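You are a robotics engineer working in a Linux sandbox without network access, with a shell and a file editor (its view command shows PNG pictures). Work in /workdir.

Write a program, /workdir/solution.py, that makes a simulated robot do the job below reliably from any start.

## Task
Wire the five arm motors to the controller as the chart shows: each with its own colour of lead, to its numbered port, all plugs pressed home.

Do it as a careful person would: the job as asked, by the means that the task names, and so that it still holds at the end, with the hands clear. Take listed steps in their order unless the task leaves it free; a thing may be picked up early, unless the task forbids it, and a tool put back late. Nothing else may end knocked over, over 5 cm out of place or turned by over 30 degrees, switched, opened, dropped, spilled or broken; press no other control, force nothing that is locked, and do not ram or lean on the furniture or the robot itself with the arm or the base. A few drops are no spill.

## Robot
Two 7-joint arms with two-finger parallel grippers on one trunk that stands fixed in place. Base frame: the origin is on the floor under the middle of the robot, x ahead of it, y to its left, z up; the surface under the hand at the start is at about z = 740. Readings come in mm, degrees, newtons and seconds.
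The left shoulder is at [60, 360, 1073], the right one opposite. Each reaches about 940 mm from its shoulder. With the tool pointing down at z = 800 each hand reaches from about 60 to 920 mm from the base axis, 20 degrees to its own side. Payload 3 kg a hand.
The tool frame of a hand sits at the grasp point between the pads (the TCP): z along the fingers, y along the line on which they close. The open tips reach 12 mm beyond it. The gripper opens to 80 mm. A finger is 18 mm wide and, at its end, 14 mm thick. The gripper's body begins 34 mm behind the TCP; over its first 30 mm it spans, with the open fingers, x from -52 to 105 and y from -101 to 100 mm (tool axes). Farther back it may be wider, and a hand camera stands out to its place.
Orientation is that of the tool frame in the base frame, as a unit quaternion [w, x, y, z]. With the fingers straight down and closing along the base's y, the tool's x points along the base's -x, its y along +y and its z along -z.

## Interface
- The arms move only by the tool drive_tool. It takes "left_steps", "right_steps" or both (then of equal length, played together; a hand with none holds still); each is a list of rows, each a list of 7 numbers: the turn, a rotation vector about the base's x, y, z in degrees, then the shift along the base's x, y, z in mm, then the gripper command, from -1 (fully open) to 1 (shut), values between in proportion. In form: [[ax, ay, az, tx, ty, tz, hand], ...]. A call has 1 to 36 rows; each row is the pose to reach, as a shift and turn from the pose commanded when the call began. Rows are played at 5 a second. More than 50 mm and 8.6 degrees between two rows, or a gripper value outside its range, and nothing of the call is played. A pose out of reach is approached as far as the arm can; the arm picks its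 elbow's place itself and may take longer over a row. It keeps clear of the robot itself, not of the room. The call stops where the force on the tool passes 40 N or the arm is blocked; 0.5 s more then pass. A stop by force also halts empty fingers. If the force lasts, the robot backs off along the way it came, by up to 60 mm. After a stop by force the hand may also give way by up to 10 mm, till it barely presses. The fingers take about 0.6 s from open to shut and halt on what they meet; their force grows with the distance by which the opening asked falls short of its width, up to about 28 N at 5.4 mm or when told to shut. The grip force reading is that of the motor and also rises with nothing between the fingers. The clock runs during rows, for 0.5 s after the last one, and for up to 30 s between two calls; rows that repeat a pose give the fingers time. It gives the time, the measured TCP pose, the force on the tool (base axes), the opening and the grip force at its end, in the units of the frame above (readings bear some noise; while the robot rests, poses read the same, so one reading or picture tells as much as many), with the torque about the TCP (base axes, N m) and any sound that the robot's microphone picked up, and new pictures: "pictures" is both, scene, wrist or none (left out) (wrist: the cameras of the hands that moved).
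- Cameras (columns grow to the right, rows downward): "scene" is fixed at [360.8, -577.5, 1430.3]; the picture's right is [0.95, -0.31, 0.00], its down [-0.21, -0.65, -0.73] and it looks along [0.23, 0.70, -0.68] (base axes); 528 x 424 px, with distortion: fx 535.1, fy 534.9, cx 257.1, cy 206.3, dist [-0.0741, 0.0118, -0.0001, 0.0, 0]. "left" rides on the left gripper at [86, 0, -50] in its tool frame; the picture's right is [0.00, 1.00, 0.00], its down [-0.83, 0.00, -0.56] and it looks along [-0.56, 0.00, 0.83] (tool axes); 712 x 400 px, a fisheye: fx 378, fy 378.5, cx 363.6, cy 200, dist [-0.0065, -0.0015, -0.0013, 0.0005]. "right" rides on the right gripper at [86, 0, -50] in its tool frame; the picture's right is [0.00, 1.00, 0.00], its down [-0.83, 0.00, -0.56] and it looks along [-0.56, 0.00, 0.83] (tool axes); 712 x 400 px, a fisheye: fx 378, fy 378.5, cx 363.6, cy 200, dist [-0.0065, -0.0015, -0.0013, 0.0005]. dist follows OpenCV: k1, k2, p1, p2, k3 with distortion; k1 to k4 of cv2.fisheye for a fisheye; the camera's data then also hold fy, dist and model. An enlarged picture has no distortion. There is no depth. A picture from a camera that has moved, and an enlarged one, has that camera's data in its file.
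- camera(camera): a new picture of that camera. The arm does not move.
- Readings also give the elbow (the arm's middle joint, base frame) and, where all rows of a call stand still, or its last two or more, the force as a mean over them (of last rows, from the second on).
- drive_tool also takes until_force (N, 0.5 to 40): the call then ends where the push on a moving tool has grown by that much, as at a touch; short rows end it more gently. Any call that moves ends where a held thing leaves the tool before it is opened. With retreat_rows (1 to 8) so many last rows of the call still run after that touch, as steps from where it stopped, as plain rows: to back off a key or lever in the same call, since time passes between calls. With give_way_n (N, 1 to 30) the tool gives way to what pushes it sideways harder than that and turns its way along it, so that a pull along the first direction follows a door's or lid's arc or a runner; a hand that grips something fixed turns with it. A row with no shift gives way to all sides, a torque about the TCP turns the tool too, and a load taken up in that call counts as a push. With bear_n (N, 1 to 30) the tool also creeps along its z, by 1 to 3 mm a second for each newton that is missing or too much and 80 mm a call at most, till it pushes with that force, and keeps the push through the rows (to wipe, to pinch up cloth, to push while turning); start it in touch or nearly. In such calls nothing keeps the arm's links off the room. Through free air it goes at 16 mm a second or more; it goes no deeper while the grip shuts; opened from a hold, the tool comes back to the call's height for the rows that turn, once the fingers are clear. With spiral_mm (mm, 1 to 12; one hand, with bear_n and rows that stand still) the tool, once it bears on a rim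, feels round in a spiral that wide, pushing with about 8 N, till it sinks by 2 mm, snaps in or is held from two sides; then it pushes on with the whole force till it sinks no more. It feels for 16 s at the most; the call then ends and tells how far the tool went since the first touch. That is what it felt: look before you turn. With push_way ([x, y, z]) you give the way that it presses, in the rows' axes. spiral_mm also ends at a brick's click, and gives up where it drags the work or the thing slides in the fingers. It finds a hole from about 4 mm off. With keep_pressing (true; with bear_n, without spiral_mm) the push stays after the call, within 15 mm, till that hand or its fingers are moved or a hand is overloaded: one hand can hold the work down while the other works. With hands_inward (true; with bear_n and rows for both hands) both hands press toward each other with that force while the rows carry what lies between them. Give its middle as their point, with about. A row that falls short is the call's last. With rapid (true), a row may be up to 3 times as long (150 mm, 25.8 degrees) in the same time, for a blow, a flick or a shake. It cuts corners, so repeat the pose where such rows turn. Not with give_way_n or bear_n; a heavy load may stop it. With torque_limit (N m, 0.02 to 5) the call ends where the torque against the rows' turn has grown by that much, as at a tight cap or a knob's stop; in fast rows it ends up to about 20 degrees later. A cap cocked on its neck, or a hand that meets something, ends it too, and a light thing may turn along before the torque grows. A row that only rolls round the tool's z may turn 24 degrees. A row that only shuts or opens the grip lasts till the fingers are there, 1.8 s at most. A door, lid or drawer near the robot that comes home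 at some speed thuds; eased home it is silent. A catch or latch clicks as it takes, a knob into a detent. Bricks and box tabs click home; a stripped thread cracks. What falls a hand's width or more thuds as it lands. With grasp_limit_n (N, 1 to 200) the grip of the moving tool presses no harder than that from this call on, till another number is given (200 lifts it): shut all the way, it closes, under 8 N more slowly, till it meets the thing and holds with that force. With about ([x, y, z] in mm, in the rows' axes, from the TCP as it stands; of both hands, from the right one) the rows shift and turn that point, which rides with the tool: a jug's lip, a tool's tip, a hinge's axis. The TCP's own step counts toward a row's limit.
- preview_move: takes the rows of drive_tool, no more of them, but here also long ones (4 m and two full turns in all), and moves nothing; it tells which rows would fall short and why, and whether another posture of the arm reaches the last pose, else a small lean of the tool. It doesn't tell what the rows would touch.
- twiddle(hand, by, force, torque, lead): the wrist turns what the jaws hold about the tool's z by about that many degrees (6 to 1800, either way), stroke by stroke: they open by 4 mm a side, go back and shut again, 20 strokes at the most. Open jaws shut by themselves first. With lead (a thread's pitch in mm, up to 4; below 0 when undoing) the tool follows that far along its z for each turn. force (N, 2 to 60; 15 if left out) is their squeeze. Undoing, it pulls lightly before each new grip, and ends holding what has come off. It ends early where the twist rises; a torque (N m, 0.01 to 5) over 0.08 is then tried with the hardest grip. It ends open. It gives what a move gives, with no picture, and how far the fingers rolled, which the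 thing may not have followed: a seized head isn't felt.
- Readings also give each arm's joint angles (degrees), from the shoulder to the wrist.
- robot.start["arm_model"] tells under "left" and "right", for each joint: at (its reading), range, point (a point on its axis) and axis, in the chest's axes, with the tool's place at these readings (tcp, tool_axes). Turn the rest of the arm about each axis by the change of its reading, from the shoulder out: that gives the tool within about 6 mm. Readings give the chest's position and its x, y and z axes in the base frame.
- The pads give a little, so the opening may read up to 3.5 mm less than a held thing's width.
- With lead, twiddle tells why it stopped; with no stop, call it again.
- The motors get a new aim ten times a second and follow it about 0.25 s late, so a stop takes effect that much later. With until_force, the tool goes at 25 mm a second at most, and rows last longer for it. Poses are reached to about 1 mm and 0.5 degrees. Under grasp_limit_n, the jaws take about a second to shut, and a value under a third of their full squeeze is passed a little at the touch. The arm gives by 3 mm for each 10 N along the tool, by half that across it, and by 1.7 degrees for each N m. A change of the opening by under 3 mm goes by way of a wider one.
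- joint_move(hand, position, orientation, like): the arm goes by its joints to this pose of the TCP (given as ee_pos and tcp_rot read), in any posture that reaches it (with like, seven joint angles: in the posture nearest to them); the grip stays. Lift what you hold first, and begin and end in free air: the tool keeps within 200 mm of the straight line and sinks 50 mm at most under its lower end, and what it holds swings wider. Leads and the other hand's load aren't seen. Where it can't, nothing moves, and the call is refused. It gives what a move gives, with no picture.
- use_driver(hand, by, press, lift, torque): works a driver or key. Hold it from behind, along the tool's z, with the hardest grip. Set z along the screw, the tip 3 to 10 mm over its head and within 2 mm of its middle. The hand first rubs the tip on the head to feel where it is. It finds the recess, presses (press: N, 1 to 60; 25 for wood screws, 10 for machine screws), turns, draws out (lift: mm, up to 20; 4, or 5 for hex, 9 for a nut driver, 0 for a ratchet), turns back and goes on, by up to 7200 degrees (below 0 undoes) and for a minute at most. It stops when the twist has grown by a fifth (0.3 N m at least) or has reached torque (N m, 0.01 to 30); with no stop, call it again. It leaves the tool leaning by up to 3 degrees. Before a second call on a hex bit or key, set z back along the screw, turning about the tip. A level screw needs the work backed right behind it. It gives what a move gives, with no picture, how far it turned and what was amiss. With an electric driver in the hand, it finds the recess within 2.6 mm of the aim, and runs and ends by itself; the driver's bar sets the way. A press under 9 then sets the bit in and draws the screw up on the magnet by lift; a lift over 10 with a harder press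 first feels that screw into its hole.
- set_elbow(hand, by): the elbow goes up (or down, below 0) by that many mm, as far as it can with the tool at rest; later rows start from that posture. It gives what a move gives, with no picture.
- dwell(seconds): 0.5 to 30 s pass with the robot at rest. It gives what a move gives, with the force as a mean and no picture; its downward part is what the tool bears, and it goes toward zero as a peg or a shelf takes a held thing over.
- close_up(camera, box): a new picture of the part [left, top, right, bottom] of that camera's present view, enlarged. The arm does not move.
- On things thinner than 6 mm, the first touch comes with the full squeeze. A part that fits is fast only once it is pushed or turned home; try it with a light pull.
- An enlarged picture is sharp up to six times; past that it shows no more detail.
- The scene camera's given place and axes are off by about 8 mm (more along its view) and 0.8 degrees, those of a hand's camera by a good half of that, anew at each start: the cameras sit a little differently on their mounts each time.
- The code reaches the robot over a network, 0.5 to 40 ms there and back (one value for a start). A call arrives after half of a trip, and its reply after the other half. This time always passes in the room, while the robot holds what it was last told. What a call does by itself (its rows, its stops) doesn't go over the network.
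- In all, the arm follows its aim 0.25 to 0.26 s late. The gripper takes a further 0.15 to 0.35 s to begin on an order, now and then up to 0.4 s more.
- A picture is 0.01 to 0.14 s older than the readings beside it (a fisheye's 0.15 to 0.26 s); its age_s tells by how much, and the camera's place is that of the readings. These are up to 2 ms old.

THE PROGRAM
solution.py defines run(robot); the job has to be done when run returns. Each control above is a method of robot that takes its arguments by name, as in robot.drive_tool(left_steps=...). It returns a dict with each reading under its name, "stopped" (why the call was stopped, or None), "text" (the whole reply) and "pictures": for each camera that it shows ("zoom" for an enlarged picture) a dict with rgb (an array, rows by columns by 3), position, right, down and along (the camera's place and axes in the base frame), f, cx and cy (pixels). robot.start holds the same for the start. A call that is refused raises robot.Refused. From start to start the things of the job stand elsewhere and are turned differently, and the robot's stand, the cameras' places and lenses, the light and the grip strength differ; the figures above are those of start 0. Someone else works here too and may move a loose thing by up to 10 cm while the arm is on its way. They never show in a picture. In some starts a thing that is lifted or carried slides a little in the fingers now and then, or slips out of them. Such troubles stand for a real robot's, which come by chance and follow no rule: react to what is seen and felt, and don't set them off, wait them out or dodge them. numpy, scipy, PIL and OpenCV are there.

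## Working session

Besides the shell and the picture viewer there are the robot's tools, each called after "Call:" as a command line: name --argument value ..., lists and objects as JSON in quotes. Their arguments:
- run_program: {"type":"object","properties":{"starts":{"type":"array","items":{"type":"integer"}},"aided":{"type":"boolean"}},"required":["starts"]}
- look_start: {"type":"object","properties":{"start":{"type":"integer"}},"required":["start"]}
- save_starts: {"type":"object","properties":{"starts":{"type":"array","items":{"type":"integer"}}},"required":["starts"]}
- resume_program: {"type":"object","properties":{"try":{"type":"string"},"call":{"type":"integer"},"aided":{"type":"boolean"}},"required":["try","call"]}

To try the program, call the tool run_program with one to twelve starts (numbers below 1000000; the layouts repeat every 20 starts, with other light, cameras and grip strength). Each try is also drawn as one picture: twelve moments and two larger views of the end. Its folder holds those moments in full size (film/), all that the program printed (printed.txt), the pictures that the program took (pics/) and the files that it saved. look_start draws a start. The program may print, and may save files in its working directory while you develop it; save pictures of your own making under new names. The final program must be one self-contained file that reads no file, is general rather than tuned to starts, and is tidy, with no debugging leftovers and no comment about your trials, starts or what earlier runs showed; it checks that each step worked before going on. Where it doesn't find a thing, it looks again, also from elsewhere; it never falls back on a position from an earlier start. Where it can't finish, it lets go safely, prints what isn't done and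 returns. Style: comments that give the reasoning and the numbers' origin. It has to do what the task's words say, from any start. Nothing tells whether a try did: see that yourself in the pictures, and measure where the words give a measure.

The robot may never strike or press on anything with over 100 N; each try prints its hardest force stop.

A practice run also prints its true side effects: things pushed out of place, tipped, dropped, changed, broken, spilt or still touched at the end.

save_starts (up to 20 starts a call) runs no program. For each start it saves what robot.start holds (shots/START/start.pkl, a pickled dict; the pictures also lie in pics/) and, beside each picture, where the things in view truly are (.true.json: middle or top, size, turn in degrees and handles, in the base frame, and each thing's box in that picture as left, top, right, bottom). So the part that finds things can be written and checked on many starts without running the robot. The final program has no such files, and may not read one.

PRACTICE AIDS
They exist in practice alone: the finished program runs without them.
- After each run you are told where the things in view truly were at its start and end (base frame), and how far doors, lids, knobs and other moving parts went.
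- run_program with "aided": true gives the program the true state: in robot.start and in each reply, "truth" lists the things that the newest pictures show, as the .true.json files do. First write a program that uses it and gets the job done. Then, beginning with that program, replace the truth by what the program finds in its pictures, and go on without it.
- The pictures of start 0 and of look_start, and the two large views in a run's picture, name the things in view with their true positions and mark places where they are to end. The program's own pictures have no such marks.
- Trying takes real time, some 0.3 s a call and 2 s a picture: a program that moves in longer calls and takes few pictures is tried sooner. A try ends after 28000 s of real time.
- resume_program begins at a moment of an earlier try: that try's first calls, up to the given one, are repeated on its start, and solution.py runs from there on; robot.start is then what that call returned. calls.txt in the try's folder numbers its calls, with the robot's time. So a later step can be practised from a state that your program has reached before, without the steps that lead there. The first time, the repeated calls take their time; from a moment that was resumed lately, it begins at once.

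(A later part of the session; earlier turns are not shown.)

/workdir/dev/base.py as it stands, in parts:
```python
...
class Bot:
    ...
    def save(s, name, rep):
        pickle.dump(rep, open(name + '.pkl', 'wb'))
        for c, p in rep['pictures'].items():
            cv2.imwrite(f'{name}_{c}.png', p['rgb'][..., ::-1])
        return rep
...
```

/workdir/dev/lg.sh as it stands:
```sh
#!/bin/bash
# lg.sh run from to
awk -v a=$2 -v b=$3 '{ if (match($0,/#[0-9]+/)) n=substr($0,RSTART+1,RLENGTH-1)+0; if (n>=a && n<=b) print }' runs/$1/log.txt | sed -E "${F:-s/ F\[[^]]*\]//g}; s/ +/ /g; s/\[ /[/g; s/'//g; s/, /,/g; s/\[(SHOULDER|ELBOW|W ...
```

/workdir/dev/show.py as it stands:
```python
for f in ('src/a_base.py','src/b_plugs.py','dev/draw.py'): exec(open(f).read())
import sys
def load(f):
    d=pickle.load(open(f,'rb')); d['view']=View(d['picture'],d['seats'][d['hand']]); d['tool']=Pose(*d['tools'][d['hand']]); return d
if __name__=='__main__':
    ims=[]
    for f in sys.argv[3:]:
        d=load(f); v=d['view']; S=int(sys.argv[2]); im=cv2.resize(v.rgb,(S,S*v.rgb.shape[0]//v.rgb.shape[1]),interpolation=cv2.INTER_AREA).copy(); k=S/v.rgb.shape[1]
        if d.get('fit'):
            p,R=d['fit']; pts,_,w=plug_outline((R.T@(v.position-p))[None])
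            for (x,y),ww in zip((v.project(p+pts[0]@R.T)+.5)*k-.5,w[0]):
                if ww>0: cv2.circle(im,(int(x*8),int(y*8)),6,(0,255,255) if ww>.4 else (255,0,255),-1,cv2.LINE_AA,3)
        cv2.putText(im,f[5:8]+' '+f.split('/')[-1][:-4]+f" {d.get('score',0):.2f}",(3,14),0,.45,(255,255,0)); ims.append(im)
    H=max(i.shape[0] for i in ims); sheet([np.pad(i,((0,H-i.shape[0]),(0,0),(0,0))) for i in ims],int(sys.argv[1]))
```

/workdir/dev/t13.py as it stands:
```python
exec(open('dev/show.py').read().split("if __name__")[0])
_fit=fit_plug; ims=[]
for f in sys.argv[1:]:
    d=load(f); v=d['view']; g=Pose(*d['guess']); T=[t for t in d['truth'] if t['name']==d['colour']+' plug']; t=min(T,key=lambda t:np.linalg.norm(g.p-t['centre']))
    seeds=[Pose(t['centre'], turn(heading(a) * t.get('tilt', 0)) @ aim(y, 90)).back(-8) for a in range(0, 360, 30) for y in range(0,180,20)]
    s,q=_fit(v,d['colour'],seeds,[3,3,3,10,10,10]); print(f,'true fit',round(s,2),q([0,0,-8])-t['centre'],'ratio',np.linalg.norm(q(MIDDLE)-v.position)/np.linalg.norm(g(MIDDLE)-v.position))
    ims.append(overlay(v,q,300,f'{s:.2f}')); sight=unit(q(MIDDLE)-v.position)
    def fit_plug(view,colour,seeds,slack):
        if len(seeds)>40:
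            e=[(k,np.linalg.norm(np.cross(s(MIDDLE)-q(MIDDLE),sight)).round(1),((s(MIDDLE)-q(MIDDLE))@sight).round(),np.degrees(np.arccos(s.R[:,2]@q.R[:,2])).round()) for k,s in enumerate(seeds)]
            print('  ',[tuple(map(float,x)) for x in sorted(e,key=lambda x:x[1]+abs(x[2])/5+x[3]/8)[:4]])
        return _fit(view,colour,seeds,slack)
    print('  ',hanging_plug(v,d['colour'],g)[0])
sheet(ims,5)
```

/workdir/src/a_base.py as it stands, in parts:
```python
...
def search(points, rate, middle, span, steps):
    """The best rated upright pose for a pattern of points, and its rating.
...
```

```bash
cd /workdir && grep -E "SLIP|REGROUP|NOTE|STEP" runs/028_start42/log.txt | grep -v "as much as" | sed "s/'//g" | cut -c1-130; grep lead: runs/028_start42/printed.txt
```

```text
STEP #13 t10.2 yellow {left: None, right: None} [] 00:38:57
STEP #22 t29.6 yellow {left: None, right: any} [] 00:39:20
REGROUP #28 t53.3 yellow setbacks 1 afresh False {left: None, right: any} []
STEP #30 t63.8 yellow {left: None, right: any} [] 00:40:36
STEP #40 t94.2 yellow {left: side, right: any} [] 00:41:37
STEP #43 t100.6 yellow {left: any, right: None} [] 00:41:51
STEP #51 t120.0 yellow {left: any, right: side} [] 00:42:34
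STEP #59 t131.7 yellow {left: rear, right: None} [] 00:43:03
STEP #67 t153.8 yellow {left: rear, right: slant} [] 00:43:50
SLIP (yellow, set_port, 1, rear, 0.7) left [ 605.    -0.2 1130.5]
REGROUP #73 t164.8 yellow setbacks 2 afresh False {left: rear, right: slant} []
STEP #75 t169.9 yellow {left: None, right: any} [] 00:44:29
REGROUP #77 t174.9 yellow setbacks 3 afresh True {left: None, right: any} []
STEP #82 t203.8 yellow {left: None, right: None} [] 00:45:40
STEP #96 t232.9 yellow {left: any, right: None} [] 00:46:24
STEP #103 t276.6 yellow {left: any, right: side} [] 00:48:02
STEP #111 t289.1 yellow {left: rear, right: None} [] 00:48:33
REGROUP #113 t293.2 yellow setbacks 4 afresh False {left: rear, right: None} []
STEP #115 t301.8 yellow {left: rear, right: None} [] 00:49:02
REGROUP #117 t306.8 yellow setbacks 5 afresh False {left: rear, right: None} []
STEP #119 t315.6 yellow {left: rear, right: None} [] 00:49:35
REGROUP #121 t320.5 yellow setbacks 6 afresh True {left: rear, right: None} []
STEP #126 t340.1 yellow {left: None, right: None} [] 00:50:27
REGROUP #133 t354.3 yellow setbacks 7 afresh False {left: None, right: None} []
STEP #137 t361.9 yellow {left: None, right: None} [] 00:50:55
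STEP #148 t381.2 yellow {left: any, right: None} [] 00:51:24
REGROUP #150 t387.8 yellow setbacks 8 afresh False {left: any, right: None} []
STEP #152 t406.1 yellow {left: any, right: None} [] 00:52:13
REGROUP #154 t411.1 yellow setbacks 9 afresh True {left: any, right: None} []
STEP #159 t437.5 green {left: None, right: None} [] 00:53:13
STEP #167 t452.0 green {left: any, right: None} [] 00:53:35
STEP #175 t474.0 green {left: any, right: side} [] 00:54:18
STEP #183 t486.5 green {left: rear, right: None} [] 00:54:42
STEP #191 t507.1 green {left: rear, right: slant} [] 00:55:19
STEP #199 t521.7 green {left: None, right: slant} [1] 00:55:53
SLIP (green, set_motor, 1, slant, 0.8) right [547.4  62.6 870.5]
REGROUP #203 t530.8 green setbacks 1 afresh False {left: None, right: slant} [1]
STEP #208 t541.3 green {left: None, right: None} [1] 00:56:15
   NOTE #212 [heard: pop]
STEP #212 t553.1 green {left: rear, right: None} [] 00:56:26
STEP #220 t575.9 green {left: rear, right: slant} [] 00:57:09
   NOTE #226 [heard: snap]
STEP #228 t590.1 green {left: None, right: slant} [1] 00:57:40
   NOTE #232 [heard: snap]
STEP #235 t606.6 white {left: None, right: None} [1, ELBOW] 00:58:06
STEP #244 t630.8 white {left: any, right: None} [1, ELBOW] 00:58:34
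STEP #254 t656.2 white {left: any, right: side} [1, ELBOW] 00:59:20
STEP #262 t668.6 white {left: rear, right: None} [1, ELBOW] 00:59:48
STEP #270 t689.0 white {left: rear, right: slant} [1, ELBOW] 01:00:32
   NOTE #277 [heard: snap]
STEP #279 t705.5 white {left: None, right: slant} [1, ELBOW, 3] 01:01:09
   NOTE #283 [heard: snap]
STEP #286 t721.8 red {left: None, right: None} [GRIPPER, 1, ELBOW, 3] 01:01:36
STEP #296 t742.0 red {left: any, right: None} [GRIPPER, 1, ELBOW, 3] 01:01:58
STEP #304 t763.7 red {left: any, right: side} [GRIPPER, 1, ELBOW, 3] 01:02:42
SLIP (red, hand_over, 3, side, 0.3) right [ 450.7    0.5 1039.9]
   NOTE #309 [heard: thud, thud]
REGROUP #311 t772.0 red setbacks 1 afresh False {left: None, right: side} [GRIPPER, 1, ELBOW, 3]
STEP #315 t781.8 red {left: None, right: None} [GRIPPER, 1, ELBOW, 3] 01:03:03
STEP #323 t796.9 red {left: any, right: None} [GRIPPER, 1, ELBOW, 3] 01:03:25
STEP #331 t819.4 red {left: any, right: side} [GRIPPER, 1, ELBOW, 3] 01:04:11
STEP #339 t833.0 red {left: rear, right: None} [GRIPPER, 1, ELBOW, 3] 01:04:38
STEP #347 t854.1 red {left: rear, right: slant} [GRIPPER, 1, ELBOW, 3] 01:05:14
STEP #356 t869.0 red {left: None, right: slant} [1, 2, 3, ELBOW, GRIPPER] 01:05:48
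   NOTE #360 [heard: snap]
STEP #363 t885.4 blue {left: None, right: None} [1, 2, 3, WAIST, ELBOW, GRIPPER] 01:06:18
STEP #372 t905.8 blue {left: None, right: any} [1, 2, 3, WAIST, ELBOW, GRIPPER] 01:06:41
STEP #380 t927.7 blue {left: side, right: any} [1, 2, 3, WAIST, ELBOW, GRIPPER] 01:07:20
SLIP (blue, hand_over, 1, side, 0.6) left [ 451.8    1.3 1026.1]
REGROUP #384 t932.9 blue setbacks 1 afresh False {left: side, right: any} [1, 2, 3, WAIST, ELBOW, GRIPPER]
STEP #386 t938.2 blue {left: None, right: any} [1, 2, 3, WAIST, ELBOW, GRIPPER] 01:07:36
STEP #394 t964.0 blue {left: side, right: any} [1, 2, 3, WAIST, ELBOW, GRIPPER] 01:08:23
STEP #402 t976.7 blue {left: None, right: rear} [1, 2, 3, WAIST, ELBOW, GRIPPER] 01:08:45
STEP #418 t1027.8 blue {left: slant, right: rear} [1, 2, 3, WAIST, ELBOW, GRIPPER] 01:10:26
STEP #426 t1040.7 blue {left: slant, right: None} [1, 2, 3, 5, WAIST, ELBOW, GRIPPER] 01:10:56
   NOTE #432 [the left tool went since the first touch: [1.8, -0.3, -6.2], heard: snap, stopped in row 2 (left hand): it sank and 
STEP #447 t1068.7 yellow {left: None, right: None} [1, 2, WRIST, 3, 5, WAIST, ELBOW, GRIPPER] 01:12:00
STEP #456 t1089.5 yellow {left: any, right: None} [1, 2, WRIST, 3, 5, WAIST, ELBOW, GRIPPER] 01:12:34
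REGROUP #458 t1096.0 yellow setbacks 1 afresh False {left: any, right: None} [1, 2, WRIST, 3, 5, WAIST, ELBOW, GRIPPER]
STEP #460 t1113.8 yellow {left: any, right: None} [1, 2, WRIST, 3, 5, WAIST, ELBOW, GRIPPER] 01:13:30
REGROUP #462 t1118.8 yellow setbacks 2 afresh False {left: any, right: None} [1, 2, WRIST, 3, 5, WAIST, ELBOW, GRIPPER]
STEP #464 t1137.9 yellow {left: any, right: None} [1, 2, WRIST, 3, 5, WAIST, ELBOW, GRIPPER] 01:14:18
REGROUP #466 t1142.8 yellow setbacks 3 afresh True {left: any, right: None} [1, 2, WRIST, 3, 5, WAIST, ELBOW, GRIPPER]
STEP #471 t1173.3 yellow {left: None, right: None} [1, 2, WRIST, 3, 5, WAIST, ELBOW, GRIPPER] 01:15:29
STEP #480 t1201.0 yellow {left: any, right: None} [1, 2, WRIST, 3, 5, WAIST, ELBOW, GRIPPER] 01:16:06
STEP #489 t1235.3 yellow {left: any, right: side} [1, 2, WRIST, 3, 5, WAIST, ELBOW, GRIPPER] 01:17:09
   NOTE #497 [the left forearm leant on something, up to 28 N, stopped in row 6 (left hand): the arm was blocked (forearm on somet
   NOTE #498 [the left forearm leant on something, up to 35 N, stopped in row 3 (left hand): the arm was blocked (forearm on somet
REGROUP #498 t1251.9 yellow setbacks 4 afresh False {left: rear, right: None} [1, 2, WRIST, 3, 5, WAIST, ELBOW, GRIPPER]
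   NOTE #499 [the left forearm leant on something, up to 25 N]
STEP #501 t1259.5 yellow {left: rear, right: None} [1, 2, WRIST, 3, 5, WAIST, ELBOW, GRIPPER] 01:18:03
REGROUP #503 t1264.5 yellow setbacks 5 afresh False {left: rear, right: None} [1, 2, WRIST, 3, 5, WAIST, ELBOW, GRIPPER]
STEP #505 t1289.8 yellow {left: rear, right: None} [1, 2, WRIST, 3, 5, WAIST, ELBOW, GRIPPER] 01:19:31
STEP #511 t1327.5 yellow {left: rear, right: slant} [1, 2, WRIST, 3, 5, WAIST, ELBOW, GRIPPER] 01:21:15
   NOTE #518 [heard: snap]
STEP #520 t1342.7 yellow {left: None, right: slant} [1, 4, 2, WRIST, 3, 5, WAIST, ELBOW, GRIPPER] 01:22:02
   NOTE #524 [heard: snap]
yellow lead: no plug is seen hanging
yellow lead: a plug slipped from the fingers
yellow lead: the plug hangs too crooked
yellow lead: the plug hangs too crooked
yellow lead: the plug hangs too crooked
yellow lead: the plug hangs too crooked
yellow lead: the hand touched something
yellow lead: no plug is seen hanging
yellow lead: no plug is seen hanging
green lead: a plug slipped from the fingers
red lead: a plug slipped from the fingers
blue lead: a plug slipped from the fingers
yellow lead: no plug is seen hanging
yellow lead: no plug is seen hanging
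yellow lead: no plug is seen hanging
yellow lead: stopped in row 6 (left hand): the arm was blocked (forearm on something outside); the commanded pose is now the measured one
yellow lead: no plug is seen hanging
```

```bash
cd /workdir && grep -hE "left the tool|slipped|thud" runs/0{10_start3,16_start20,21_start21}/printed.txt | cut -c1-200; W=200 dev/lg.sh 028_start42 22 158 | grep -E "hang|STEP|REGROUP|held|SLIP|wide"| sed 's/guess \[[^]]*\]//'; W=200 dev/lg.sh 028_start42 402 418 | grep hang;  W=200 dev/lg.sh 028_start42 447 512 | grep -E "hang|STEP|REGROUP|held|SLIP|#49[5-9]" | sed 's/guess \[[^]]*\]//'
```

```text
   NOTE ['the left forearm leant on something, up to 19 N', 'heard: thud', 'hardest press of base, trunk or arm so far: 33 N', 'stops so far: 6, the hardest at 40 N']
   NOTE ['the left upper arm leant on something, up to 17 N', 'heard: thud', 'hardest press of base, trunk or arm so far: 48 N', 'stops so far: 26, the hardest at 40 N']
   NOTE #53 ['heard: thud, thud', 'hardest press of base, trunk or arm so far: 52 N', 'stops so far: 13']
   NOTE #123 ['stopped in row 8 (left hand): the held thing left the tool; the commanded pose is now the measured one']
white lead: a plug slipped from the fingers
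STEP #22 t29.6 yellow {left: None,right: any} [] 00:39:20
 hang #24 0.78  c [449.1 -20.8 993.9] yaw 13 tilt 2 | true [418.0,-22.0,997.0] yaw 14 tilt 8
 wide
 hang #26 0.57  c [462.8 0.9 1048.1] yaw 13 tilt 40 | true [453.0,22.0,992.0] yaw 24 tilt 8
 wide
 hang #28 0.46  c [456.3 7.9 949.5] yaw -14 tilt 112 | true [457.0,2.0,942.0] yaw 2 tilt 8
REGROUP #28 t53.3 yellow setbacks 1 afresh False {left: None,right: any} []
STEP #30 t63.8 yellow {left: None,right: any} [] 00:40:36
 hang #32 0.81  c [455.8 3.6 992. ] yaw 51 tilt 9 | true [456.0,7.0,992.0] yaw 47 tilt 5
 wide
 hang #34 0.60  c [457.5 1.8 999.9] yaw 3 tilt 14 | true [458.0,2.0,999.0] yaw -3 tilt 6
 hang #36 0.71  c [457.9 -3.8 1000.9] yaw -5 tilt 8 | true [458.0,2.0,999.0] yaw -3 tilt 6
 hang #38 0.78  c [456.6 -2.5 1000.9] yaw -3 tilt 6 | true [457.0,1.0,998.0] yaw -3 tilt 6
STEP #40 t94.2 yellow {left: side,right: any} [] 00:41:37
STEP #43 t100.6 yellow {left: any,right: None} [] 00:41:51
 hang #45 0.78  c [439.3 -28.6 998.4] yaw 41 tilt 20 | true [474.0,-62.0,1011.0] yaw 34 tilt 34
 hang #47 0.78  c [488.5 9.8 998. ] yaw -2 tilt 18 | true [489.0,9.0,998.0] yaw -1 tilt 19
 hang #49 0.81  c [487.8 11.8 998.9] yaw -1 tilt 17 | true [489.0,9.0,998.0] yaw -1 tilt 19
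STEP #51 t120.0 yellow {left: any,right: side} [] 00:42:34
 held #54 0.86 moved [1. 0.4 -2.1] [0.1 2.1 0.3] c [450. 7.2 1045.5] yaw 0 tilt 37 | true [450.0,6.0,1045.0] yaw 0 tilt 38
STEP #59 t131.7 yellow {left: rear,right: None} [] 00:43:03
 hang #61 0.80  c [461.6 93.9 1195. ] yaw -70 tilt 16 | true [463.0,96.0,1196.0] yaw -66 tilt 16
 hang #63 0.72  c [445.8 87.4 1195.2] yaw -13 tilt 14 | true [446.0,88.0,1196.0] yaw -10 tilt 15
 hang #65 0.72  c [446.3 88.9 1195.3] yaw -12 tilt 16 | true [446.0,88.0,1196.0] yaw -10 tilt 15
STEP #67 t153.8 yellow {left: rear,right: slant} [] 00:43:50
 held #68 0.70 moved [-0.2 0.3 -0.7] [-0. -4.5 -0.1] c [445.8 87.8 1195.6] yaw -12 tilt 20 | true [446.0,88.0,1196.0] yaw -11 tilt 15
 held #69 0.70 moved [-1.9 0.5 1.8] [-0. 1.8 0.1] c [409.2 116.2 1384.5] yaw 78 tilt 18 | true [411.0,116.0,1385.0] yaw 78 tilt 20
SLIP (yellow,set_port,1,rear,0.7) left [605. -0.2 1130.5]
REGROUP #73 t164.8 yellow setbacks 2 afresh False {left: rear,right: slant} []
STEP #75 t169.9 yellow {left: None,right: any} [] 00:44:29
 wide
 hang #77 0.76  c [439. -31.6 1017.8] yaw -77 tilt 60 | true [439.0,-27.0,1017.0] yaw -72 tilt 60
REGROUP #77 t174.9 yellow setbacks 3 afresh True {left: None,right: any} []
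STEP #82 t203.8 yellow {left: None,right: None} [] 00:45:40
STEP #96 t232.9 yellow {left: any,right: None} [] 00:46:24
 wide
 hang #98 0.78  c [482.2 -40.2 1036. ] yaw -61 tilt 60 | true [482.0,-39.0,1036.0] yaw -58 tilt 60
 wide
 hang #99 0.78  c [480.1 -37.4 1035.4] yaw -61 tilt 61 | true [480.0,-37.0,1036.0] yaw -58 tilt 61
 hang #101 0.76  c [455.9 6.2 992.3] yaw -22 tilt 60 | true [455.0,3.0,993.0] yaw -22 tilt 61
STEP #103 t276.6 yellow {left: any,right: side} [] 00:48:02
 held #106 0.83 moved [0.8 0.5 -2.8] [-0.3 1.4 -0.2] c [450.3 9.1 1043.8] yaw 1 tilt 51 | true [451.0,8.0,1043.0] yaw 1 tilt 51
STEP #111 t289.1 yellow {left: rear,right: None} [] 00:48:33
 hang #113 0.78  c [423.1 76.9 1201. ] yaw -1 tilt 48 | true [423.0,76.0,1201.0] yaw -1 tilt 49
REGROUP #113 t293.2 yellow setbacks 4 afresh False {left: rear,right: None} []
STEP #115 t301.8 yellow {left: rear,right: None} [] 00:49:02
 hang #117 0.78  c [430.1 69.8 1203.1] yaw 26 tilt 49 | true [430.0,68.0,1203.0] yaw 25 tilt 49
REGROUP #117 t306.8 yellow setbacks 5 afresh False {left: rear,right: None} []
STEP #119 t315.6 yellow {left: rear,right: None} [] 00:49:35
 hang #121 0.78  c [415.3 82.1 1201.9] yaw -23 tilt 50 | true [415.0,82.0,1202.0] yaw -23 tilt 50
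REGROUP #121 t320.5 yellow setbacks 6 afresh True {left: rear,right: None} []
STEP #126 t340.1 yellow {left: None,right: None} [] 00:50:27
 NOTE #133 ["stopped in row 8 (right hand): the force on the tool changed by as much as was asked; the commanded pose now lies on the rows line,as far along as the tool got"]
REGROUP #133 t354.3 yellow setbacks 7 afresh False {left: None,right: None} []
STEP #137 t361.9 yellow {left: None,right: None} [] 00:50:55
STEP #148 t381.2 yellow {left: any,right: None} [] 00:51:24
 wide
 hang #150 0.41  c [389. 10.2 1096.3] yaw -86 tilt 17 | true [406.0,28.0,1064.0] yaw -3 tilt 81
REGROUP #150 t387.8 yellow setbacks 8 afresh False {left: any,right: None} []
STEP #152 t406.1 yellow {left: any,right: None} [] 00:52:13
 wide
 hang #154 0.43  c [423.3 42.5 1087.9] yaw -64 tilt 67 | true [443.0,52.0,1064.0] yaw -53 tilt 81
REGROUP #154 t411.1 yellow setbacks 9 afresh True {left: any,right: None} []
 hang #404 0.80 guess [440. -90. 1198.] c [460.8 -84.9 1193.8] yaw 84 tilt 17 | true [460.0,-83.0,1194.0] yaw 81 tilt 17
 hang #406 0.73 guess [438.7 -88. 1197.6] c [443.1 -97.4 1197.2] yaw 12 tilt 10 | true [442.0,-89.0,1197.0] yaw 8 tilt 18
 hang #408 0.68 guess [443.1 -97.4 1197.2] c [441.9 -89.7 1197.3] yaw 14 tilt 15 | true [442.0,-89.0,1197.0] yaw 8 tilt 18
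 hang #410 0.62 guess [441.9 -89.7 1197.3] c [444.4 -100.1 1198.6] yaw 12 tilt 22 | true [442.0,-89.0,1197.0] yaw 8 tilt 18
 hang #412 0.62 guess [444.4 -100.1 1198.6] c [442. -92.4 1198.1] yaw 79 tilt 20 | true [442.0,-89.0,1197.0] yaw 8 tilt 18
 hang #414 0.74 guess [441.3 -87.6 1197.5] c [441.8 -84.8 1196.8] yaw -51 tilt 17 | true [442.0,-84.0,1197.0] yaw -48 tilt 18
 hang #416 0.66 guess [438.8 -88. 1197.6] c [438.3 -88.4 1197.4] yaw 12 tilt 17 | true [438.0,-85.0,1197.0] yaw 13 tilt 18
STEP #447 t1068.7 yellow {left: None,right: None}  01:12:00
STEP #456 t1089.5 yellow {left: any,right: None}  01:12:34
 hang #458 0.35  c [435.5 -27.8 1027.6] yaw -83 tilt 42 | true [432.0,67.0,1033.0] yaw 11 tilt 46
REGROUP #458 t1096.0 yellow setbacks 1 afresh False {left: any,right: None} 
STEP #460 t1113.8 yellow {left: any,right: None}  01:13:30
 hang #462 0.48  c [409.8 70.9 1044.4] yaw -46 tilt 67 | true [415.0,52.0,1032.0] yaw 34 tilt 48
REGROUP #462 t1118.8 yellow setbacks 2 afresh False {left: any,right: None} 
STEP #464 t1137.9 yellow {left: any,right: None}  01:14:18
 hang #466 0.45  c [456.9 90.6 1062. ] yaw -72 tilt 60 | true [463.0,59.0,1032.0] yaw -13 tilt 48
REGROUP #466 t1142.8 yellow setbacks 3 afresh True {left: any,right: None} 
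STEP #471 t1173.3 yellow {left: None,right: None}  01:15:29
STEP #480 t1201.0 yellow {left: any,right: None}  01:16:06
 hang #482 0.73  c [410.1 -52.7 1029.5] yaw 54 tilt 48 | true [411.0,-55.0,1029.0] yaw 58 tilt 48
 hang #483 0.72  c [410.1 -53. 1029.4] yaw 54 tilt 48 | true [411.0,-55.0,1029.0] yaw 58 tilt 48
 hang #485 0.90  c [444. 7.9 993.3] yaw 11 tilt 48 | true [446.0,6.0,993.0] yaw 11 tilt 49
 hang #487 0.86  c [444.1 8.9 993.3] yaw 11 tilt 48 | true [446.0,6.0,993.0] yaw 11 tilt 49
STEP #489 t1235.3 yellow {left: any,right: side}  01:17:09
 held #492 0.82 moved [1.1 0.7 -1.9] [-0.1 1.5 0.6] c [450. 8.8 1042.2] yaw 0 tilt 52 | true [451.0,8.0,1042.0] yaw 0 tilt 51
 #495 t1248.0 n1 l [450.3,21.1,1052.1] w16.3 q[110 -42 -75 148 12 15 -72] e520
 #496 t1249.2 n1 r [450.2,-0.5,1040.0] w44.2 q[6 -8 27 140 84 46 -119] e-320
 #497 t1250.9 n6 l [450.0,72.7,1094.1] w16.3 q[94 -46 -64 150 9 26 -70] e559 r [450.6,-46.4,1071.4] w44.4 q[0 -16 26 143 79 55 -116] e-323
 NOTE #497 [the left forearm leant on something,up to 28 N,stopped in row 6 (left hand): the arm was blocked (forearm on something outside); the commanded pose is now the measured one]
 #498 t1251.9 n4 l [449.1,72.8,1093.9] w16.3 q[94 -46 -64 150 9 26 -70] e559 r [450.6,-46.4,1072.2] w44.4 q[0 -16 26 143 79 55 -116] e-322
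 NOTE #498 [the left forearm leant on something,up to 35 N,stopped in row 3 (left hand): the arm was blocked (forearm on something outside); the commanded pose is now the measured one]
REGROUP #498 t1251.9 yellow setbacks 4 afresh False {left: rear,right: None} 
 #499 t1254.3 n1 r [450.3,-46.1,1072.3] w34.6 q[0 -16 26 143 79 55 -116] e-322
 NOTE #499 [the left forearm leant on something,up to 25 N]
STEP #501 t1259.5 yellow {left: rear,right: None}  01:18:03
 hang #503 0.42  c [448.4 66.2 1230.1] yaw 68 tilt 14 | true [448.0,62.0,1222.0] yaw 56 tilt 69
REGROUP #503 t1264.5 yellow setbacks 5 afresh False {left: rear,right: None} 
STEP #505 t1289.8 yellow {left: rear,right: None}  01:19:31
 hang #507 0.80  c [423. 67.1 1221.7] yaw 8 tilt 69 | true [423.0,65.0,1222.0] yaw 6 tilt 69
 hang #509 0.77  c [442.9 84.5 1192.2] yaw -61 tilt 70 | true [442.0,84.0,1193.0] yaw -58 tilt 69
STEP #511 t1327.5 yellow {left: rear,right: slant}  01:21:15
 held #512 0.65 moved [-4.1 -1.1 7. ] [-0.1 -3.2 -0.1] c [447.3 90.5 1190.2] yaw -61 tilt 69 | true [448.0,91.0,1191.0] yaw -69 tilt 70
```

```bash
cd /workdir && cd runs/028_start42 && ls *hang_yellow* | tr '\n' ' '; cd ../.. && python3 dev/show.py 6 260 $(ls runs/028_start42/{024,026,028,077,113,117,121,150,154,458,462,466,503}_hang_yellow.pkl runs/028_start42/4{04,06,08,10,12}_hang_blue.pkl 2>/dev/null)
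```

```text
024_hang_yellow.pkl 026_hang_yellow.pkl 028_hang_yellow.pkl 032_hang_yellow.pkl 034_hang_yellow.pkl 036_hang_yellow.pkl 038_hang_yellow.pkl 045_hang_yellow.pkl 047_hang_yellow.pkl 049_hang_yellow.pkl 061_hang_yellow.pkl 063_hang_yellow.pkl 065_hang_yellow.pkl 077_hang_yellow.pkl 098_hang_yellow.pkl 099_hang_yellow.pkl 101_hang_yellow.pkl 113_hang_yellow.pkl 117_hang_yellow.pkl 121_hang_yellow.pkl 150_hang_yellow.pkl 154_hang_yellow.pkl 458_hang_yellow.pkl 462_hang_yellow.pkl 466_hang_yellow.pkl 482_hang_yellow.pkl 483_hang_yellow.pkl 485_hang_yellow.pkl 487_hang_yellow.pkl 503_hang_yellow.pkl 507_hang_yellow.pkl 509_hang_yellow.pkl 
```

View /workdir/m.png

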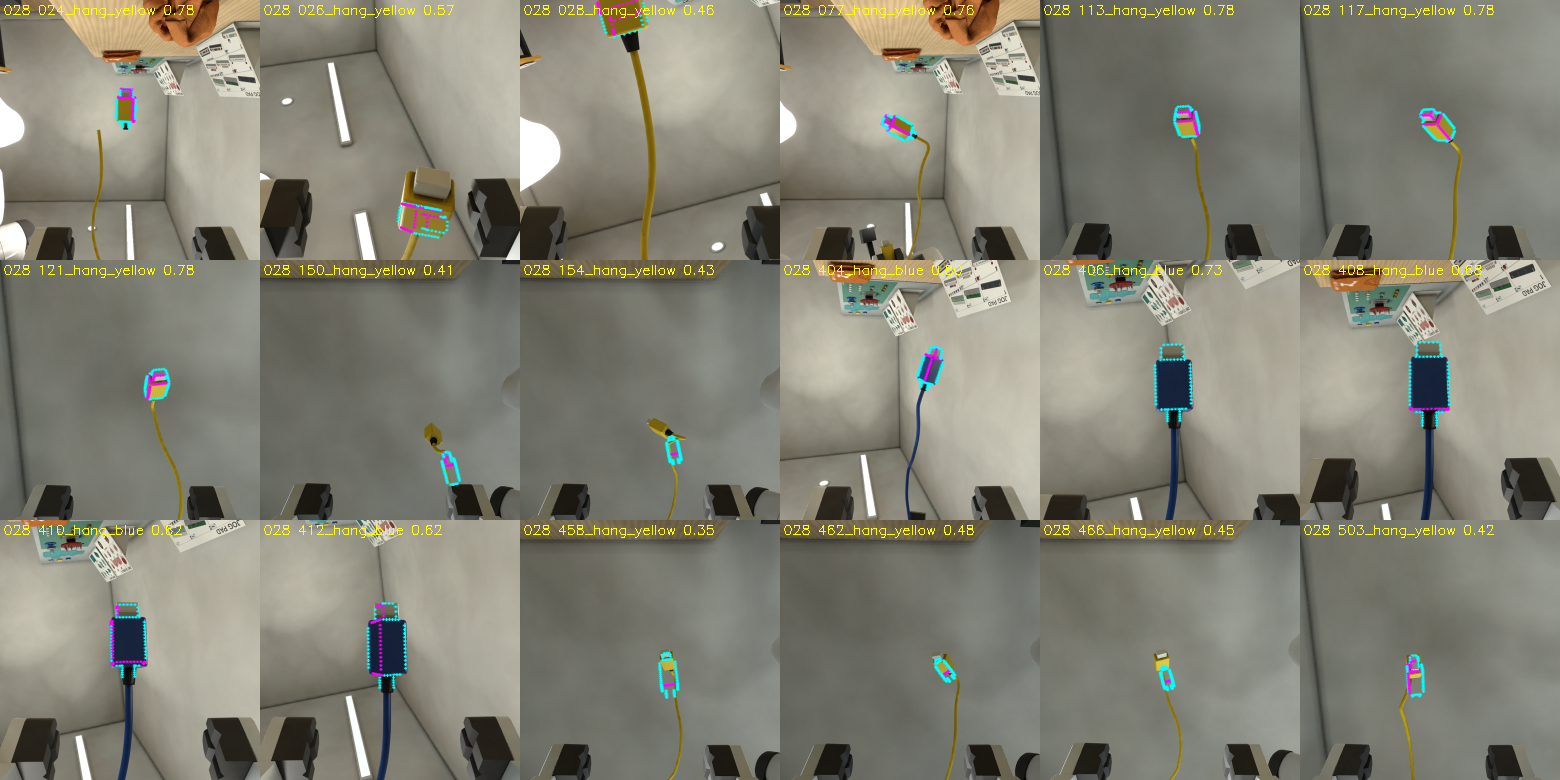

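```bash
cd /workdir && F='s/ q\[[^]]*\]//g' W=220 dev/lg.sh 021_start21 116 128; grep -h " held " runs/02[1-8]*/log.txt | awk '{print}' | python3 -c "
import sys,re,numpy as np
for l in sys.stdin:
    m=re.search(r'held #(\d+) ([\d.]+) moved \[([^\]]*)\] \[([^\]]*)\]',l)
    a=np.array(m[3].split(),float); b=np.array(m[4].split(),float)
    if np.linalg.norm(a)>4.5 or abs(b[1])>9: print(l.strip()[:170])
"
```

```text
 lying #116 1.2s [(0.99,729,219,-98),(1.06,772,212,-98)] | true [(729.0,219.0,746.0,-9.0),(772.0,212.0,746.0,-9.0)]
 lying #117 2.5s [(0.8,460,86,-65)] | true [(729.0,219.0,746.0,-9.0),(772.0,212.0,746.0,-9.0)]
 #118 t223.0 n11 l [729.1,230.4,845.7] F[0.3,-0.3,0.2] w32.4 r [601.6,-309.7,1079.6] F[-0.1,-0.7,-0.3] w49.3
 lying #119 0.8s [(1.17,729,220,-98),(1.15,729,220,-98),(1.19,773,213,-99)] | true [(729.0,219.0,746.0,-9.0),(772.0,212.0,746.0,-9.0)]
 #120 t225.9 n7 l [730.7,227.9,771.3] F[-0.4,0.3,-0.2] w32.4
 #121 t227.8 n7 {until_force: 7} l [730.4,224.4,756.6] F[-0.1,-0.1,0.5] w32.4
 #122 t228.9 n1 l [730.4,224.3,756.6] F[0.4,-1.6,0.0] w16.4
STEP #122 t228.9 white {left: any,right: None}  21:47:17
 #123 t230.9 n33 l [678.1,230.9,946.6] F[-0.9,0.6,2.3] w0.0 r [600.1,-308.9,1080.0] F[-2.3,-0.9,0.9] w53.4
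 NOTE #123 [stopped in row 8 (left hand): the held thing left the tool; the commanded pose is now the measured one]
REGROUP #123 t230.9 white setbacks 1 afresh False {left: any,right: None} 
 #124 t232.1 n1 l [678.7,229.6,942.7] F[-0.6,-0.1,-0.6] w34.1
 #125 t234.6 n10 l [601.2,289.7,1076.8] F[0.7,0.4,-0.4] w34.1
 #126 t235.7 n1 r [601.8,-309.4,1079.4] F[0.1,-0.1,-0.2] w33.5
 #127 t237.9 n8 r [601.8,-310.8,1080.9] F[-0.1,-0.3,-0.7] w33.5
STEP #127 t237.9 white {left: None,right: None}  21:47:28
 #128 t240.2 n9 l [451.8,189.8,1059.3] F[-0.2,-0.4,-0.3] w50.3 r [452.6,-210.5,1059.3] F[0.0,-0.7,-0.2] w49.7
held #35 0.78 moved [ 3.2  0.7 -5.4] [ 0.1 -0.3  0.3] c [ 452.2   -0.7 1046.4] yaw -0 tilt 34 | true [452.0, -2.0, 1046.0] yaw 0 tilt 38Traceback (most recent call last):
  File "<string>", line 5, in <module>
    a=np.array(m[3].split(),float); b=np.array(m[4].split(),float)
               ~^^^
TypeError: 'NoneType' object is not subscriptable
```

```bash
cd /workdir && grep " held " runs/02[1-8]*/log.txt | python3 -c "
import sys,re,numpy as np
for l in sys.stdin:
    m=re.search(r'held #(\d+) ([\d.]+) moved \[([^\]]*)\] \[([^\]]*)\]',l)
    if not m: continue
    a=np.array(m[3].split(),float); b=np.array(m[4].split(),float)
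    if (np.linalg.norm(a)>4.5 or abs(b[1])>9) and float(m[2])>.55: print(re.sub(' +',' ',l.strip().replace('/log.txt','')[5:])[:170])
"; python3 - <<'E'
import re,glob,numpy as np
# width changes while a hand holds
for f in sorted(glob.glob('/workdir/runs/02[1-8]*/log.txt')):
    w={}
    for l in open(f):
        m=re.match(r' #(\d+) t',l)
        if not m: continue
        for h,x in re.findall(r'([lr]) \[[^\]]*\] F\[[^\]]*\] w([\d.]+)',l):
            x=float(x)
            if h in w and 10<w[h]<21 and x<22 and abs(x-w[h])>.7: print(f[14:25],m[1],h,w[h],x)
            w[h]=x
E
```

```text
021_start21: held #35 0.78 moved [ 3.2 0.7 -5.4] [ 0.1 -0.3 0.3] c [ 452.2 -0.7 1046.4] yaw -0 tilt 34 | true [452.0, -2.0, 1046.0] yaw 0 tilt 38
022_start26: held #35 0.82 moved [ 2.1 0.3 -4.9] [ 0. 4.4 -0.3] c [ 452.1 -3. 1046.4] yaw 0 tilt 39 | true [452.0, -2.0, 1046.0] yaw 1 tilt 38
023_start23: held #46 0.56 moved [-0.1 0.1 1.6] [-0.1 22.5 0. ] c [ 480.2 -8.7 1041.9] yaw -0 tilt 57 | true [480.0, -4.0, 1046.0] yaw 0 tilt 35
023_start23: held #87 0.58 moved [ 1.8 -0. 0.2] [-0.2 25.7 0. ] c [ 480.1 -8. 1043.1] yaw 0 tilt 56 | true [480.0, -3.0, 1047.0] yaw 1 tilt 33
023_start23: held #101 0.83 moved [ 0.1 -0.1 0.3] [ 0.2 -11.5 -0.3] c [ 422.3 -86.7 1194.2] yaw 58 tilt 54 | true [422.0, -86.0, 1194.0] yaw 58 tilt 56
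023_start26: held #48 0.58 moved [-0.3 0.2 1.9] [ 0.3 24.6 -0. ] c [ 451.8 -11.5 1042.9] yaw -0 tilt 59 | true [452.0, -7.0, 1046.0] yaw 1 tilt 35
023_start28: held #51 0.57 moved [-2.5 -0.2 1.7] [ 0.2 23.9 -0.1] c [ 478.6 -12. 1043.9] yaw 0 tilt 59 | true [479.0, -5.0, 1045.0] yaw 0 tilt 36
023_start28: held #72 0.70 moved [-1.7 -0.1 1.9] [ 0.4 -9.2 -0.6] c [ 440.6 -91.9 1198.9] yaw 16 tilt 18 | true [440.0, -91.0, 1199.0] yaw 16 tilt 15
023_start28: held #73 0.57 moved [ 2.3 -0.1 1.5] [-0.3 21.5 -0. ] c [ 415.3 -103.6 1375.3] yaw -90 tilt 2 | true [410.0, -104.0, 1374.0] yaw 89 tilt 3
023_start28: held #84 0.59 moved [-0.4 -0.2 2.6] [-0.1 27.9 -0.1] c [ 481.2 -12.9 1042.6] yaw -0 tilt 60 | true [481.0, -8.0, 1046.0] yaw 0 tilt 32
024_start28: held #52 0.78 moved [-0.1 -0.1 -1. ] [ 0.1 -9.8 -0.1] c [ 480.5 -8.2 1045.6] yaw 0 tilt 25 | true [481.0, -9.0, 1044.0] yaw 0 tilt 35
024_start28: held #67 0.76 moved [-0.1 -0.2 1.9] [-0.1 -9.7 0.2] c [ 400. -113.3 1385.8] yaw 90 tilt 30 | true [401.0, -114.0, 1387.0] yaw 89 tilt 30
025_start40: held #200 0.59 moved [-6.2 0.8 5.5] [0.6 1.7 0.1] c [ 435.6 34. 1381. ] yaw -37 tilt 20 | true [436.0, 34.0, 1381.0] yaw -36 tilt 20
025_start40: held #338 0.68 moved [-3.8 0.2 3.1] [ 0.4 -19.4 -0.3] c [ 442.5 -95.7 1198.6] yaw 9 tilt 20 | true [442.0, -96.0, 1199.0] yaw 10 tilt 8
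025_start40: held #348 0.79 moved [ 0.6 0.3 -0. ] [-0.1 9.5 0.1] c [581.9 -22.1 826.6] yaw 90 tilt 10 | true [581.0, -23.0, 827.0] yaw -90 tilt 13
028_start41: held #268 0.78 moved [-0.2 -0.3 -1.7] [-0. -9.8 0. ] c [ 451.6 -8.5 1047.3] yaw -0 tilt 25 | true [452.0, -10.0, 1046.0] yaw 0 tilt 36
028_start41: held #281 0.78 moved [-0.1 0.2 2. ] [ 0.4 -10.5 0.2] c [ 396.4 -114. 1384.8] yaw -88 tilt 31 | true [397.0, -113.0, 1385.0] yaw -89 tilt 31
028_start42: held #419 0.78 moved [ 0.6 -0.1 -1.1] [ -0.2 -10.1 0.2] c [ 437.7 -85.9 1196.8] yaw 12 tilt 27 | true [438.0, -85.0, 1197.0] yaw 13 tilt 18
028_start42: held #512 0.65 moved [-4.1 -1.1 7. ] [-0.1 -3.2 -0.1] c [ 447.3 90.5 1190.2] yaw -61 tilt 69 | true [448.0, 91.0, 1191.0] yaw -69 tilt 70
021_start21 123 l 16.4 0.0
```

```bash
cd /workdir && python3 dev/t13.py runs/028_start42/4{06,08,10,12}_hang_blue.pkl runs/028_start42/{150,154,458,462,466,503}_hang_yellow.pkl; cat dev/draw.py dev/show.py; python3 - <<'E'
import pickle,numpy as np
from PIL import Image
ims=[Image.fromarray(pickle.load(open(f'/workdir/runs/028_start42/{n}_hang_blue.pkl','rb'))['picture']['rgb']) for n in (406,410)]
print(ims[0].size)
W=Image.new('RGB',(1200,800))
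for i,im in enumerate(ims):
    s=im.size[0]; c=im.crop((int(s*.35),int(s*.28),int(s*.65),int(s*.68))).resize((600,800),Image.BICUBIC); a=np.array(c)/255.
    W.paste(Image.fromarray(np.uint8(255*a**.6)),(600*i,0))
W.save('/workdir/m2.png')
E
```

```text
runs/028_start42/406_hang_blue.pkl true fit 0.6 [-0.6 -1.3  0.4] ratio 1.0208659522467505
   [(11.0, 0.6, -3.0, 2.0), (10.0, 0.6, -3.0, 4.0), (2.0, 0.6, -3.0, 6.0), (0.0, 0.6, -3.0, 14.0)]
   0.7291106497307467
runs/028_start42/408_hang_blue.pkl true fit 0.7 [-0.2 -0.4  0.3] ratio 0.9377852473970374
   [(33.0, 0.6, -7.0, 4.0), (15.0, 0.6, -7.0, 9.0), (4.0, 1.0, -7.0, 6.0), (10.0, 1.2, 8.0, 4.0)]
   0.6845965715173014
runs/028_start42/410_hang_blue.pkl true fit 0.55 [-0.1 -2.2  0.8] ratio 1.0118571259036635
   [(3.0, 0.4, -2.0, 3.0), (9.0, 0.4, -2.0, 4.0), (0.0, 0.4, -2.0, 9.0), (28.0, 1.2, -2.0, 9.0)]
   [(7.0, 0.4, -2.0, 3.0), (17.0, 0.4, -2.0, 4.0), (0.0, 0.4, -2.0, 9.0), (1.0, 1.2, -2.0, 11.0)]
   0.6249281602835954
runs/028_start42/412_hang_blue.pkl true fit 0.58 [-0.3 -2.   0.2] ratio 0.9320284384938761
   [(17.0, 1.0, -6.0, 3.0), (14.0, 1.1, -6.0, 7.0), (0.0, 1.1, 9.0, 3.0), (19.0, 1.1, 9.0, 7.0)]
   [(38.0, 1.0, -6.0, 3.0), (29.0, 1.1, -6.0, 7.0), (2.0, 1.1, 9.0, 3.0), (7.0, 1.3, 9.0, 7.0)]
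   0.61870065520341
runs/028_start42/150_hang_yellow.pkl true fit 0.7 [-0.3  0.   0.1] ratio 1.18238396837256
   [(78.0, 29.3, -13.0, 36.0), (79.0, 30.1, 19.0, 36.0), (80.0, 15.1, -89.0, 44.0), (84.0, 12.4, -88.0, 96.0)]
   [(43.0, 28.8, 19.0, 19.0), (46.0, 32.0, 19.0, 14.0), (50.0, 30.9, 56.0, 20.0), (52.0, 34.6, 56.0, 15.0)]
   0.41135454610498
runs/028_start42/154_hang_yellow.pkl true fit 0.73 [-1.1  0.3 -0. ] ratio 1.2758274644013257
   [(84.0, 11.9, -33.0, 35.0), (89.0, 18.3, -0.0, 83.0), (92.0, 18.7, -33.0, 77.0), (91.0, 19.1, -33.0, 84.0)]
   [(13.0, 34.1, -2.0, 24.0), (18.0, 34.4, -2.0, 23.0), (5.0, 33.2, -2.0, 34.0), (0.0, 33.5, -2.0, 33.0)]
   0.42893059499690994
runs/028_start42/458_hang_yellow.pkl true fit 0.74 [-1.   0.5  0.4] ratio 1.3380351043361995
   [(49.0, 15.7, -14.0, 16.0), (56.0, 15.7, -14.0, 16.0), (59.0, 14.2, -14.0, 36.0), (42.0, 13.9, -46.0, 16.0)]
   [(44.0, 14.2, -14.0, 4.0), (46.0, 16.1, 23.0, 4.0), (43.0, 12.6, -46.0, 4.0), (55.0, 19.2, -14.0, 12.0)]
   0.34849846427269443
runs/028_start42/462_hang_yellow.pkl true fit 0.83 [-0.9  1.3  0.2] ratio 1.2804586005021437
   [(10.0, 15.8, -1.0, 15.0), (23.0, 10.9, -1.0, 70.0), (33.0, 17.7, -1.0, 22.0), (7.0, 12.4, -34.0, 15.0)]
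   [(84.0, 17.7, -1.0, 8.0), (29.0, 9.3, -1.0, 88.0), (58.0, 16.4, -1.0, 40.0), (37.0, 11.0, -1.0, 87.0)]
   0.48279938732868044
runs/028_start42/466_hang_yellow.pkl true fit 0.76 [-0.8  0.2 -0.2] ratio 1.301478821907438
   [(45.0, 13.0, -6.0, 28.0), (59.0, 14.9, -6.0, 24.0), (52.0, 13.9, -6.0, 38.0), (41.0, 16.1, -6.0, 24.0)]
   [(59.0, 12.7, -6.0, 9.0), (43.0, 13.0, -6.0, 19.0), (41.0, 14.9, -6.0, 5.0), (44.0, 14.9, -6.0, 7.0)]
   0.4461256957786583
runs/028_start42/503_hang_yellow.pkl true fit 0.58 [ 0.   0.6 -0.3] ratio 0.9237613270091192
   [(49.0, 9.4, -9.0, 46.0), (54.0, 10.1, -9.0, 48.0), (0.0, 11.7, -9.0, 50.0), (45.0, 13.6, -9.0, 45.0)]
   [(14.0, 11.7, -9.0, 50.0), (59.0, 8.9, -31.0, 45.0), (83.0, 11.8, -32.0, 27.0), (50.0, 9.9, -31.0, 44.0)]
   0.42207060848302647
import pickle, glob, time, json
np.set_printoptions(precision=1, suppress=True, linewidth=200)
def overlay(view, pose, size=400, text='', mm=28):
    p, R = pose.p, pose.R
    pts, nor, w = plug_outline((R.T @ (view.position - p))[None]); uv = view.project(p + pts[0] @ R.T)
    c = view.project(p - 12 * R[:, 2]); half = mm * view.scale(p); k = size / 2 / half
    im = cv2.warpAffine(view.rgb, np.array([[k, 0, size / 2 - k * c[0]], [0, k, size / 2 - k * c[1]]]), (size, size), flags=cv2.INTER_CUBIC)
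    for (u, v), ww in zip((uv - c) * k + size / 2, w[0]):
        if ww > 0: cv2.circle(im, (int(u * 8), int(v * 8)), 9, (0, 255, 255) if ww > .4 else (255, 0, 255), -1, cv2.LINE_AA, 3)
    cv2.putText(im, text, (4, 14), 0, .45, (255, 255, 0)); return im
def sheet(ims, n, name='m.png'):
    ims = ims + [ims[0] * 0] * (-len(ims) % n); cv2.imwrite(name, np.vstack([np.hstack(ims[i:i + n]) for i in range(0, len(ims), n)])[..., ::-1])
def descr(q): return f"c {q([0,0,-8])} yaw {azimuth(q.R[:,1]):.0f} tilt {np.degrees(np.arccos(-q.R[2, 2])):.1f}"
def seat_from_tool(d):
    A = np.array([[0, 1, 0], [-.826, 0, -.563], [-.563, 0, .826]]); return np.r_[A @ d[:3], A @ d[3:]]
def truth(n):
    T={}
    for f in glob.glob(f'shots/{n}/pics/*.true.json'):
        for t in json.load(open(f))['things']: T[(t['name'],tuple(t['centre']))]=t
    return list(T.values())
for f in ('src/a_base.py','src/b_plugs.py','dev/draw.py'): exec(open(f).read())
import sys
def load(f):
    d=pickle.load(open(f,'rb')); d['view']=View(d['picture'],d['seats'][d['hand']]); d['tool']=Pose(*d['tools'][d['hand']]); return d
if __name__=='__main__':
    ims=[]
    for f in sys.argv[3:]:
        d=load(f); v=d['view']; S=int(sys.argv[2]); im=cv2.resize(v.rgb,(S,S*v.rgb.shape[0]//v.rgb.shape[1]),interpolation=cv2.INTER_AREA).copy(); k=S/v.rgb.shape[1]
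        if d.get('fit'):
            p,R=d['fit']; pts,_,w=plug_outline((R.T@(v.position-p))[None])
            for (x,y),ww in zip((v.project(p+pts[0]@R.T)+.5)*k-.5,w[0]):
                if ww>0: cv2.circle(im,(int(x*8),int(y*8)),6,(0,255,255) if ww>.4 else (255,0,255),-1,cv2.LINE_AA,3)
        cv2.putText(im,f[5:8]+' '+f.split('/')[-1][:-4]+f" {d.get('score',0):.2f}",(3,14),0,.45,(255,255,0)); ims.append(im)
    H=max(i.shape[0] for i in ims); sheet([np.pad(i,((0,H-i.shape[0]),(0,0),(0,0))) for i in ims],int(sys.argv[1]))
(712, 712)
```

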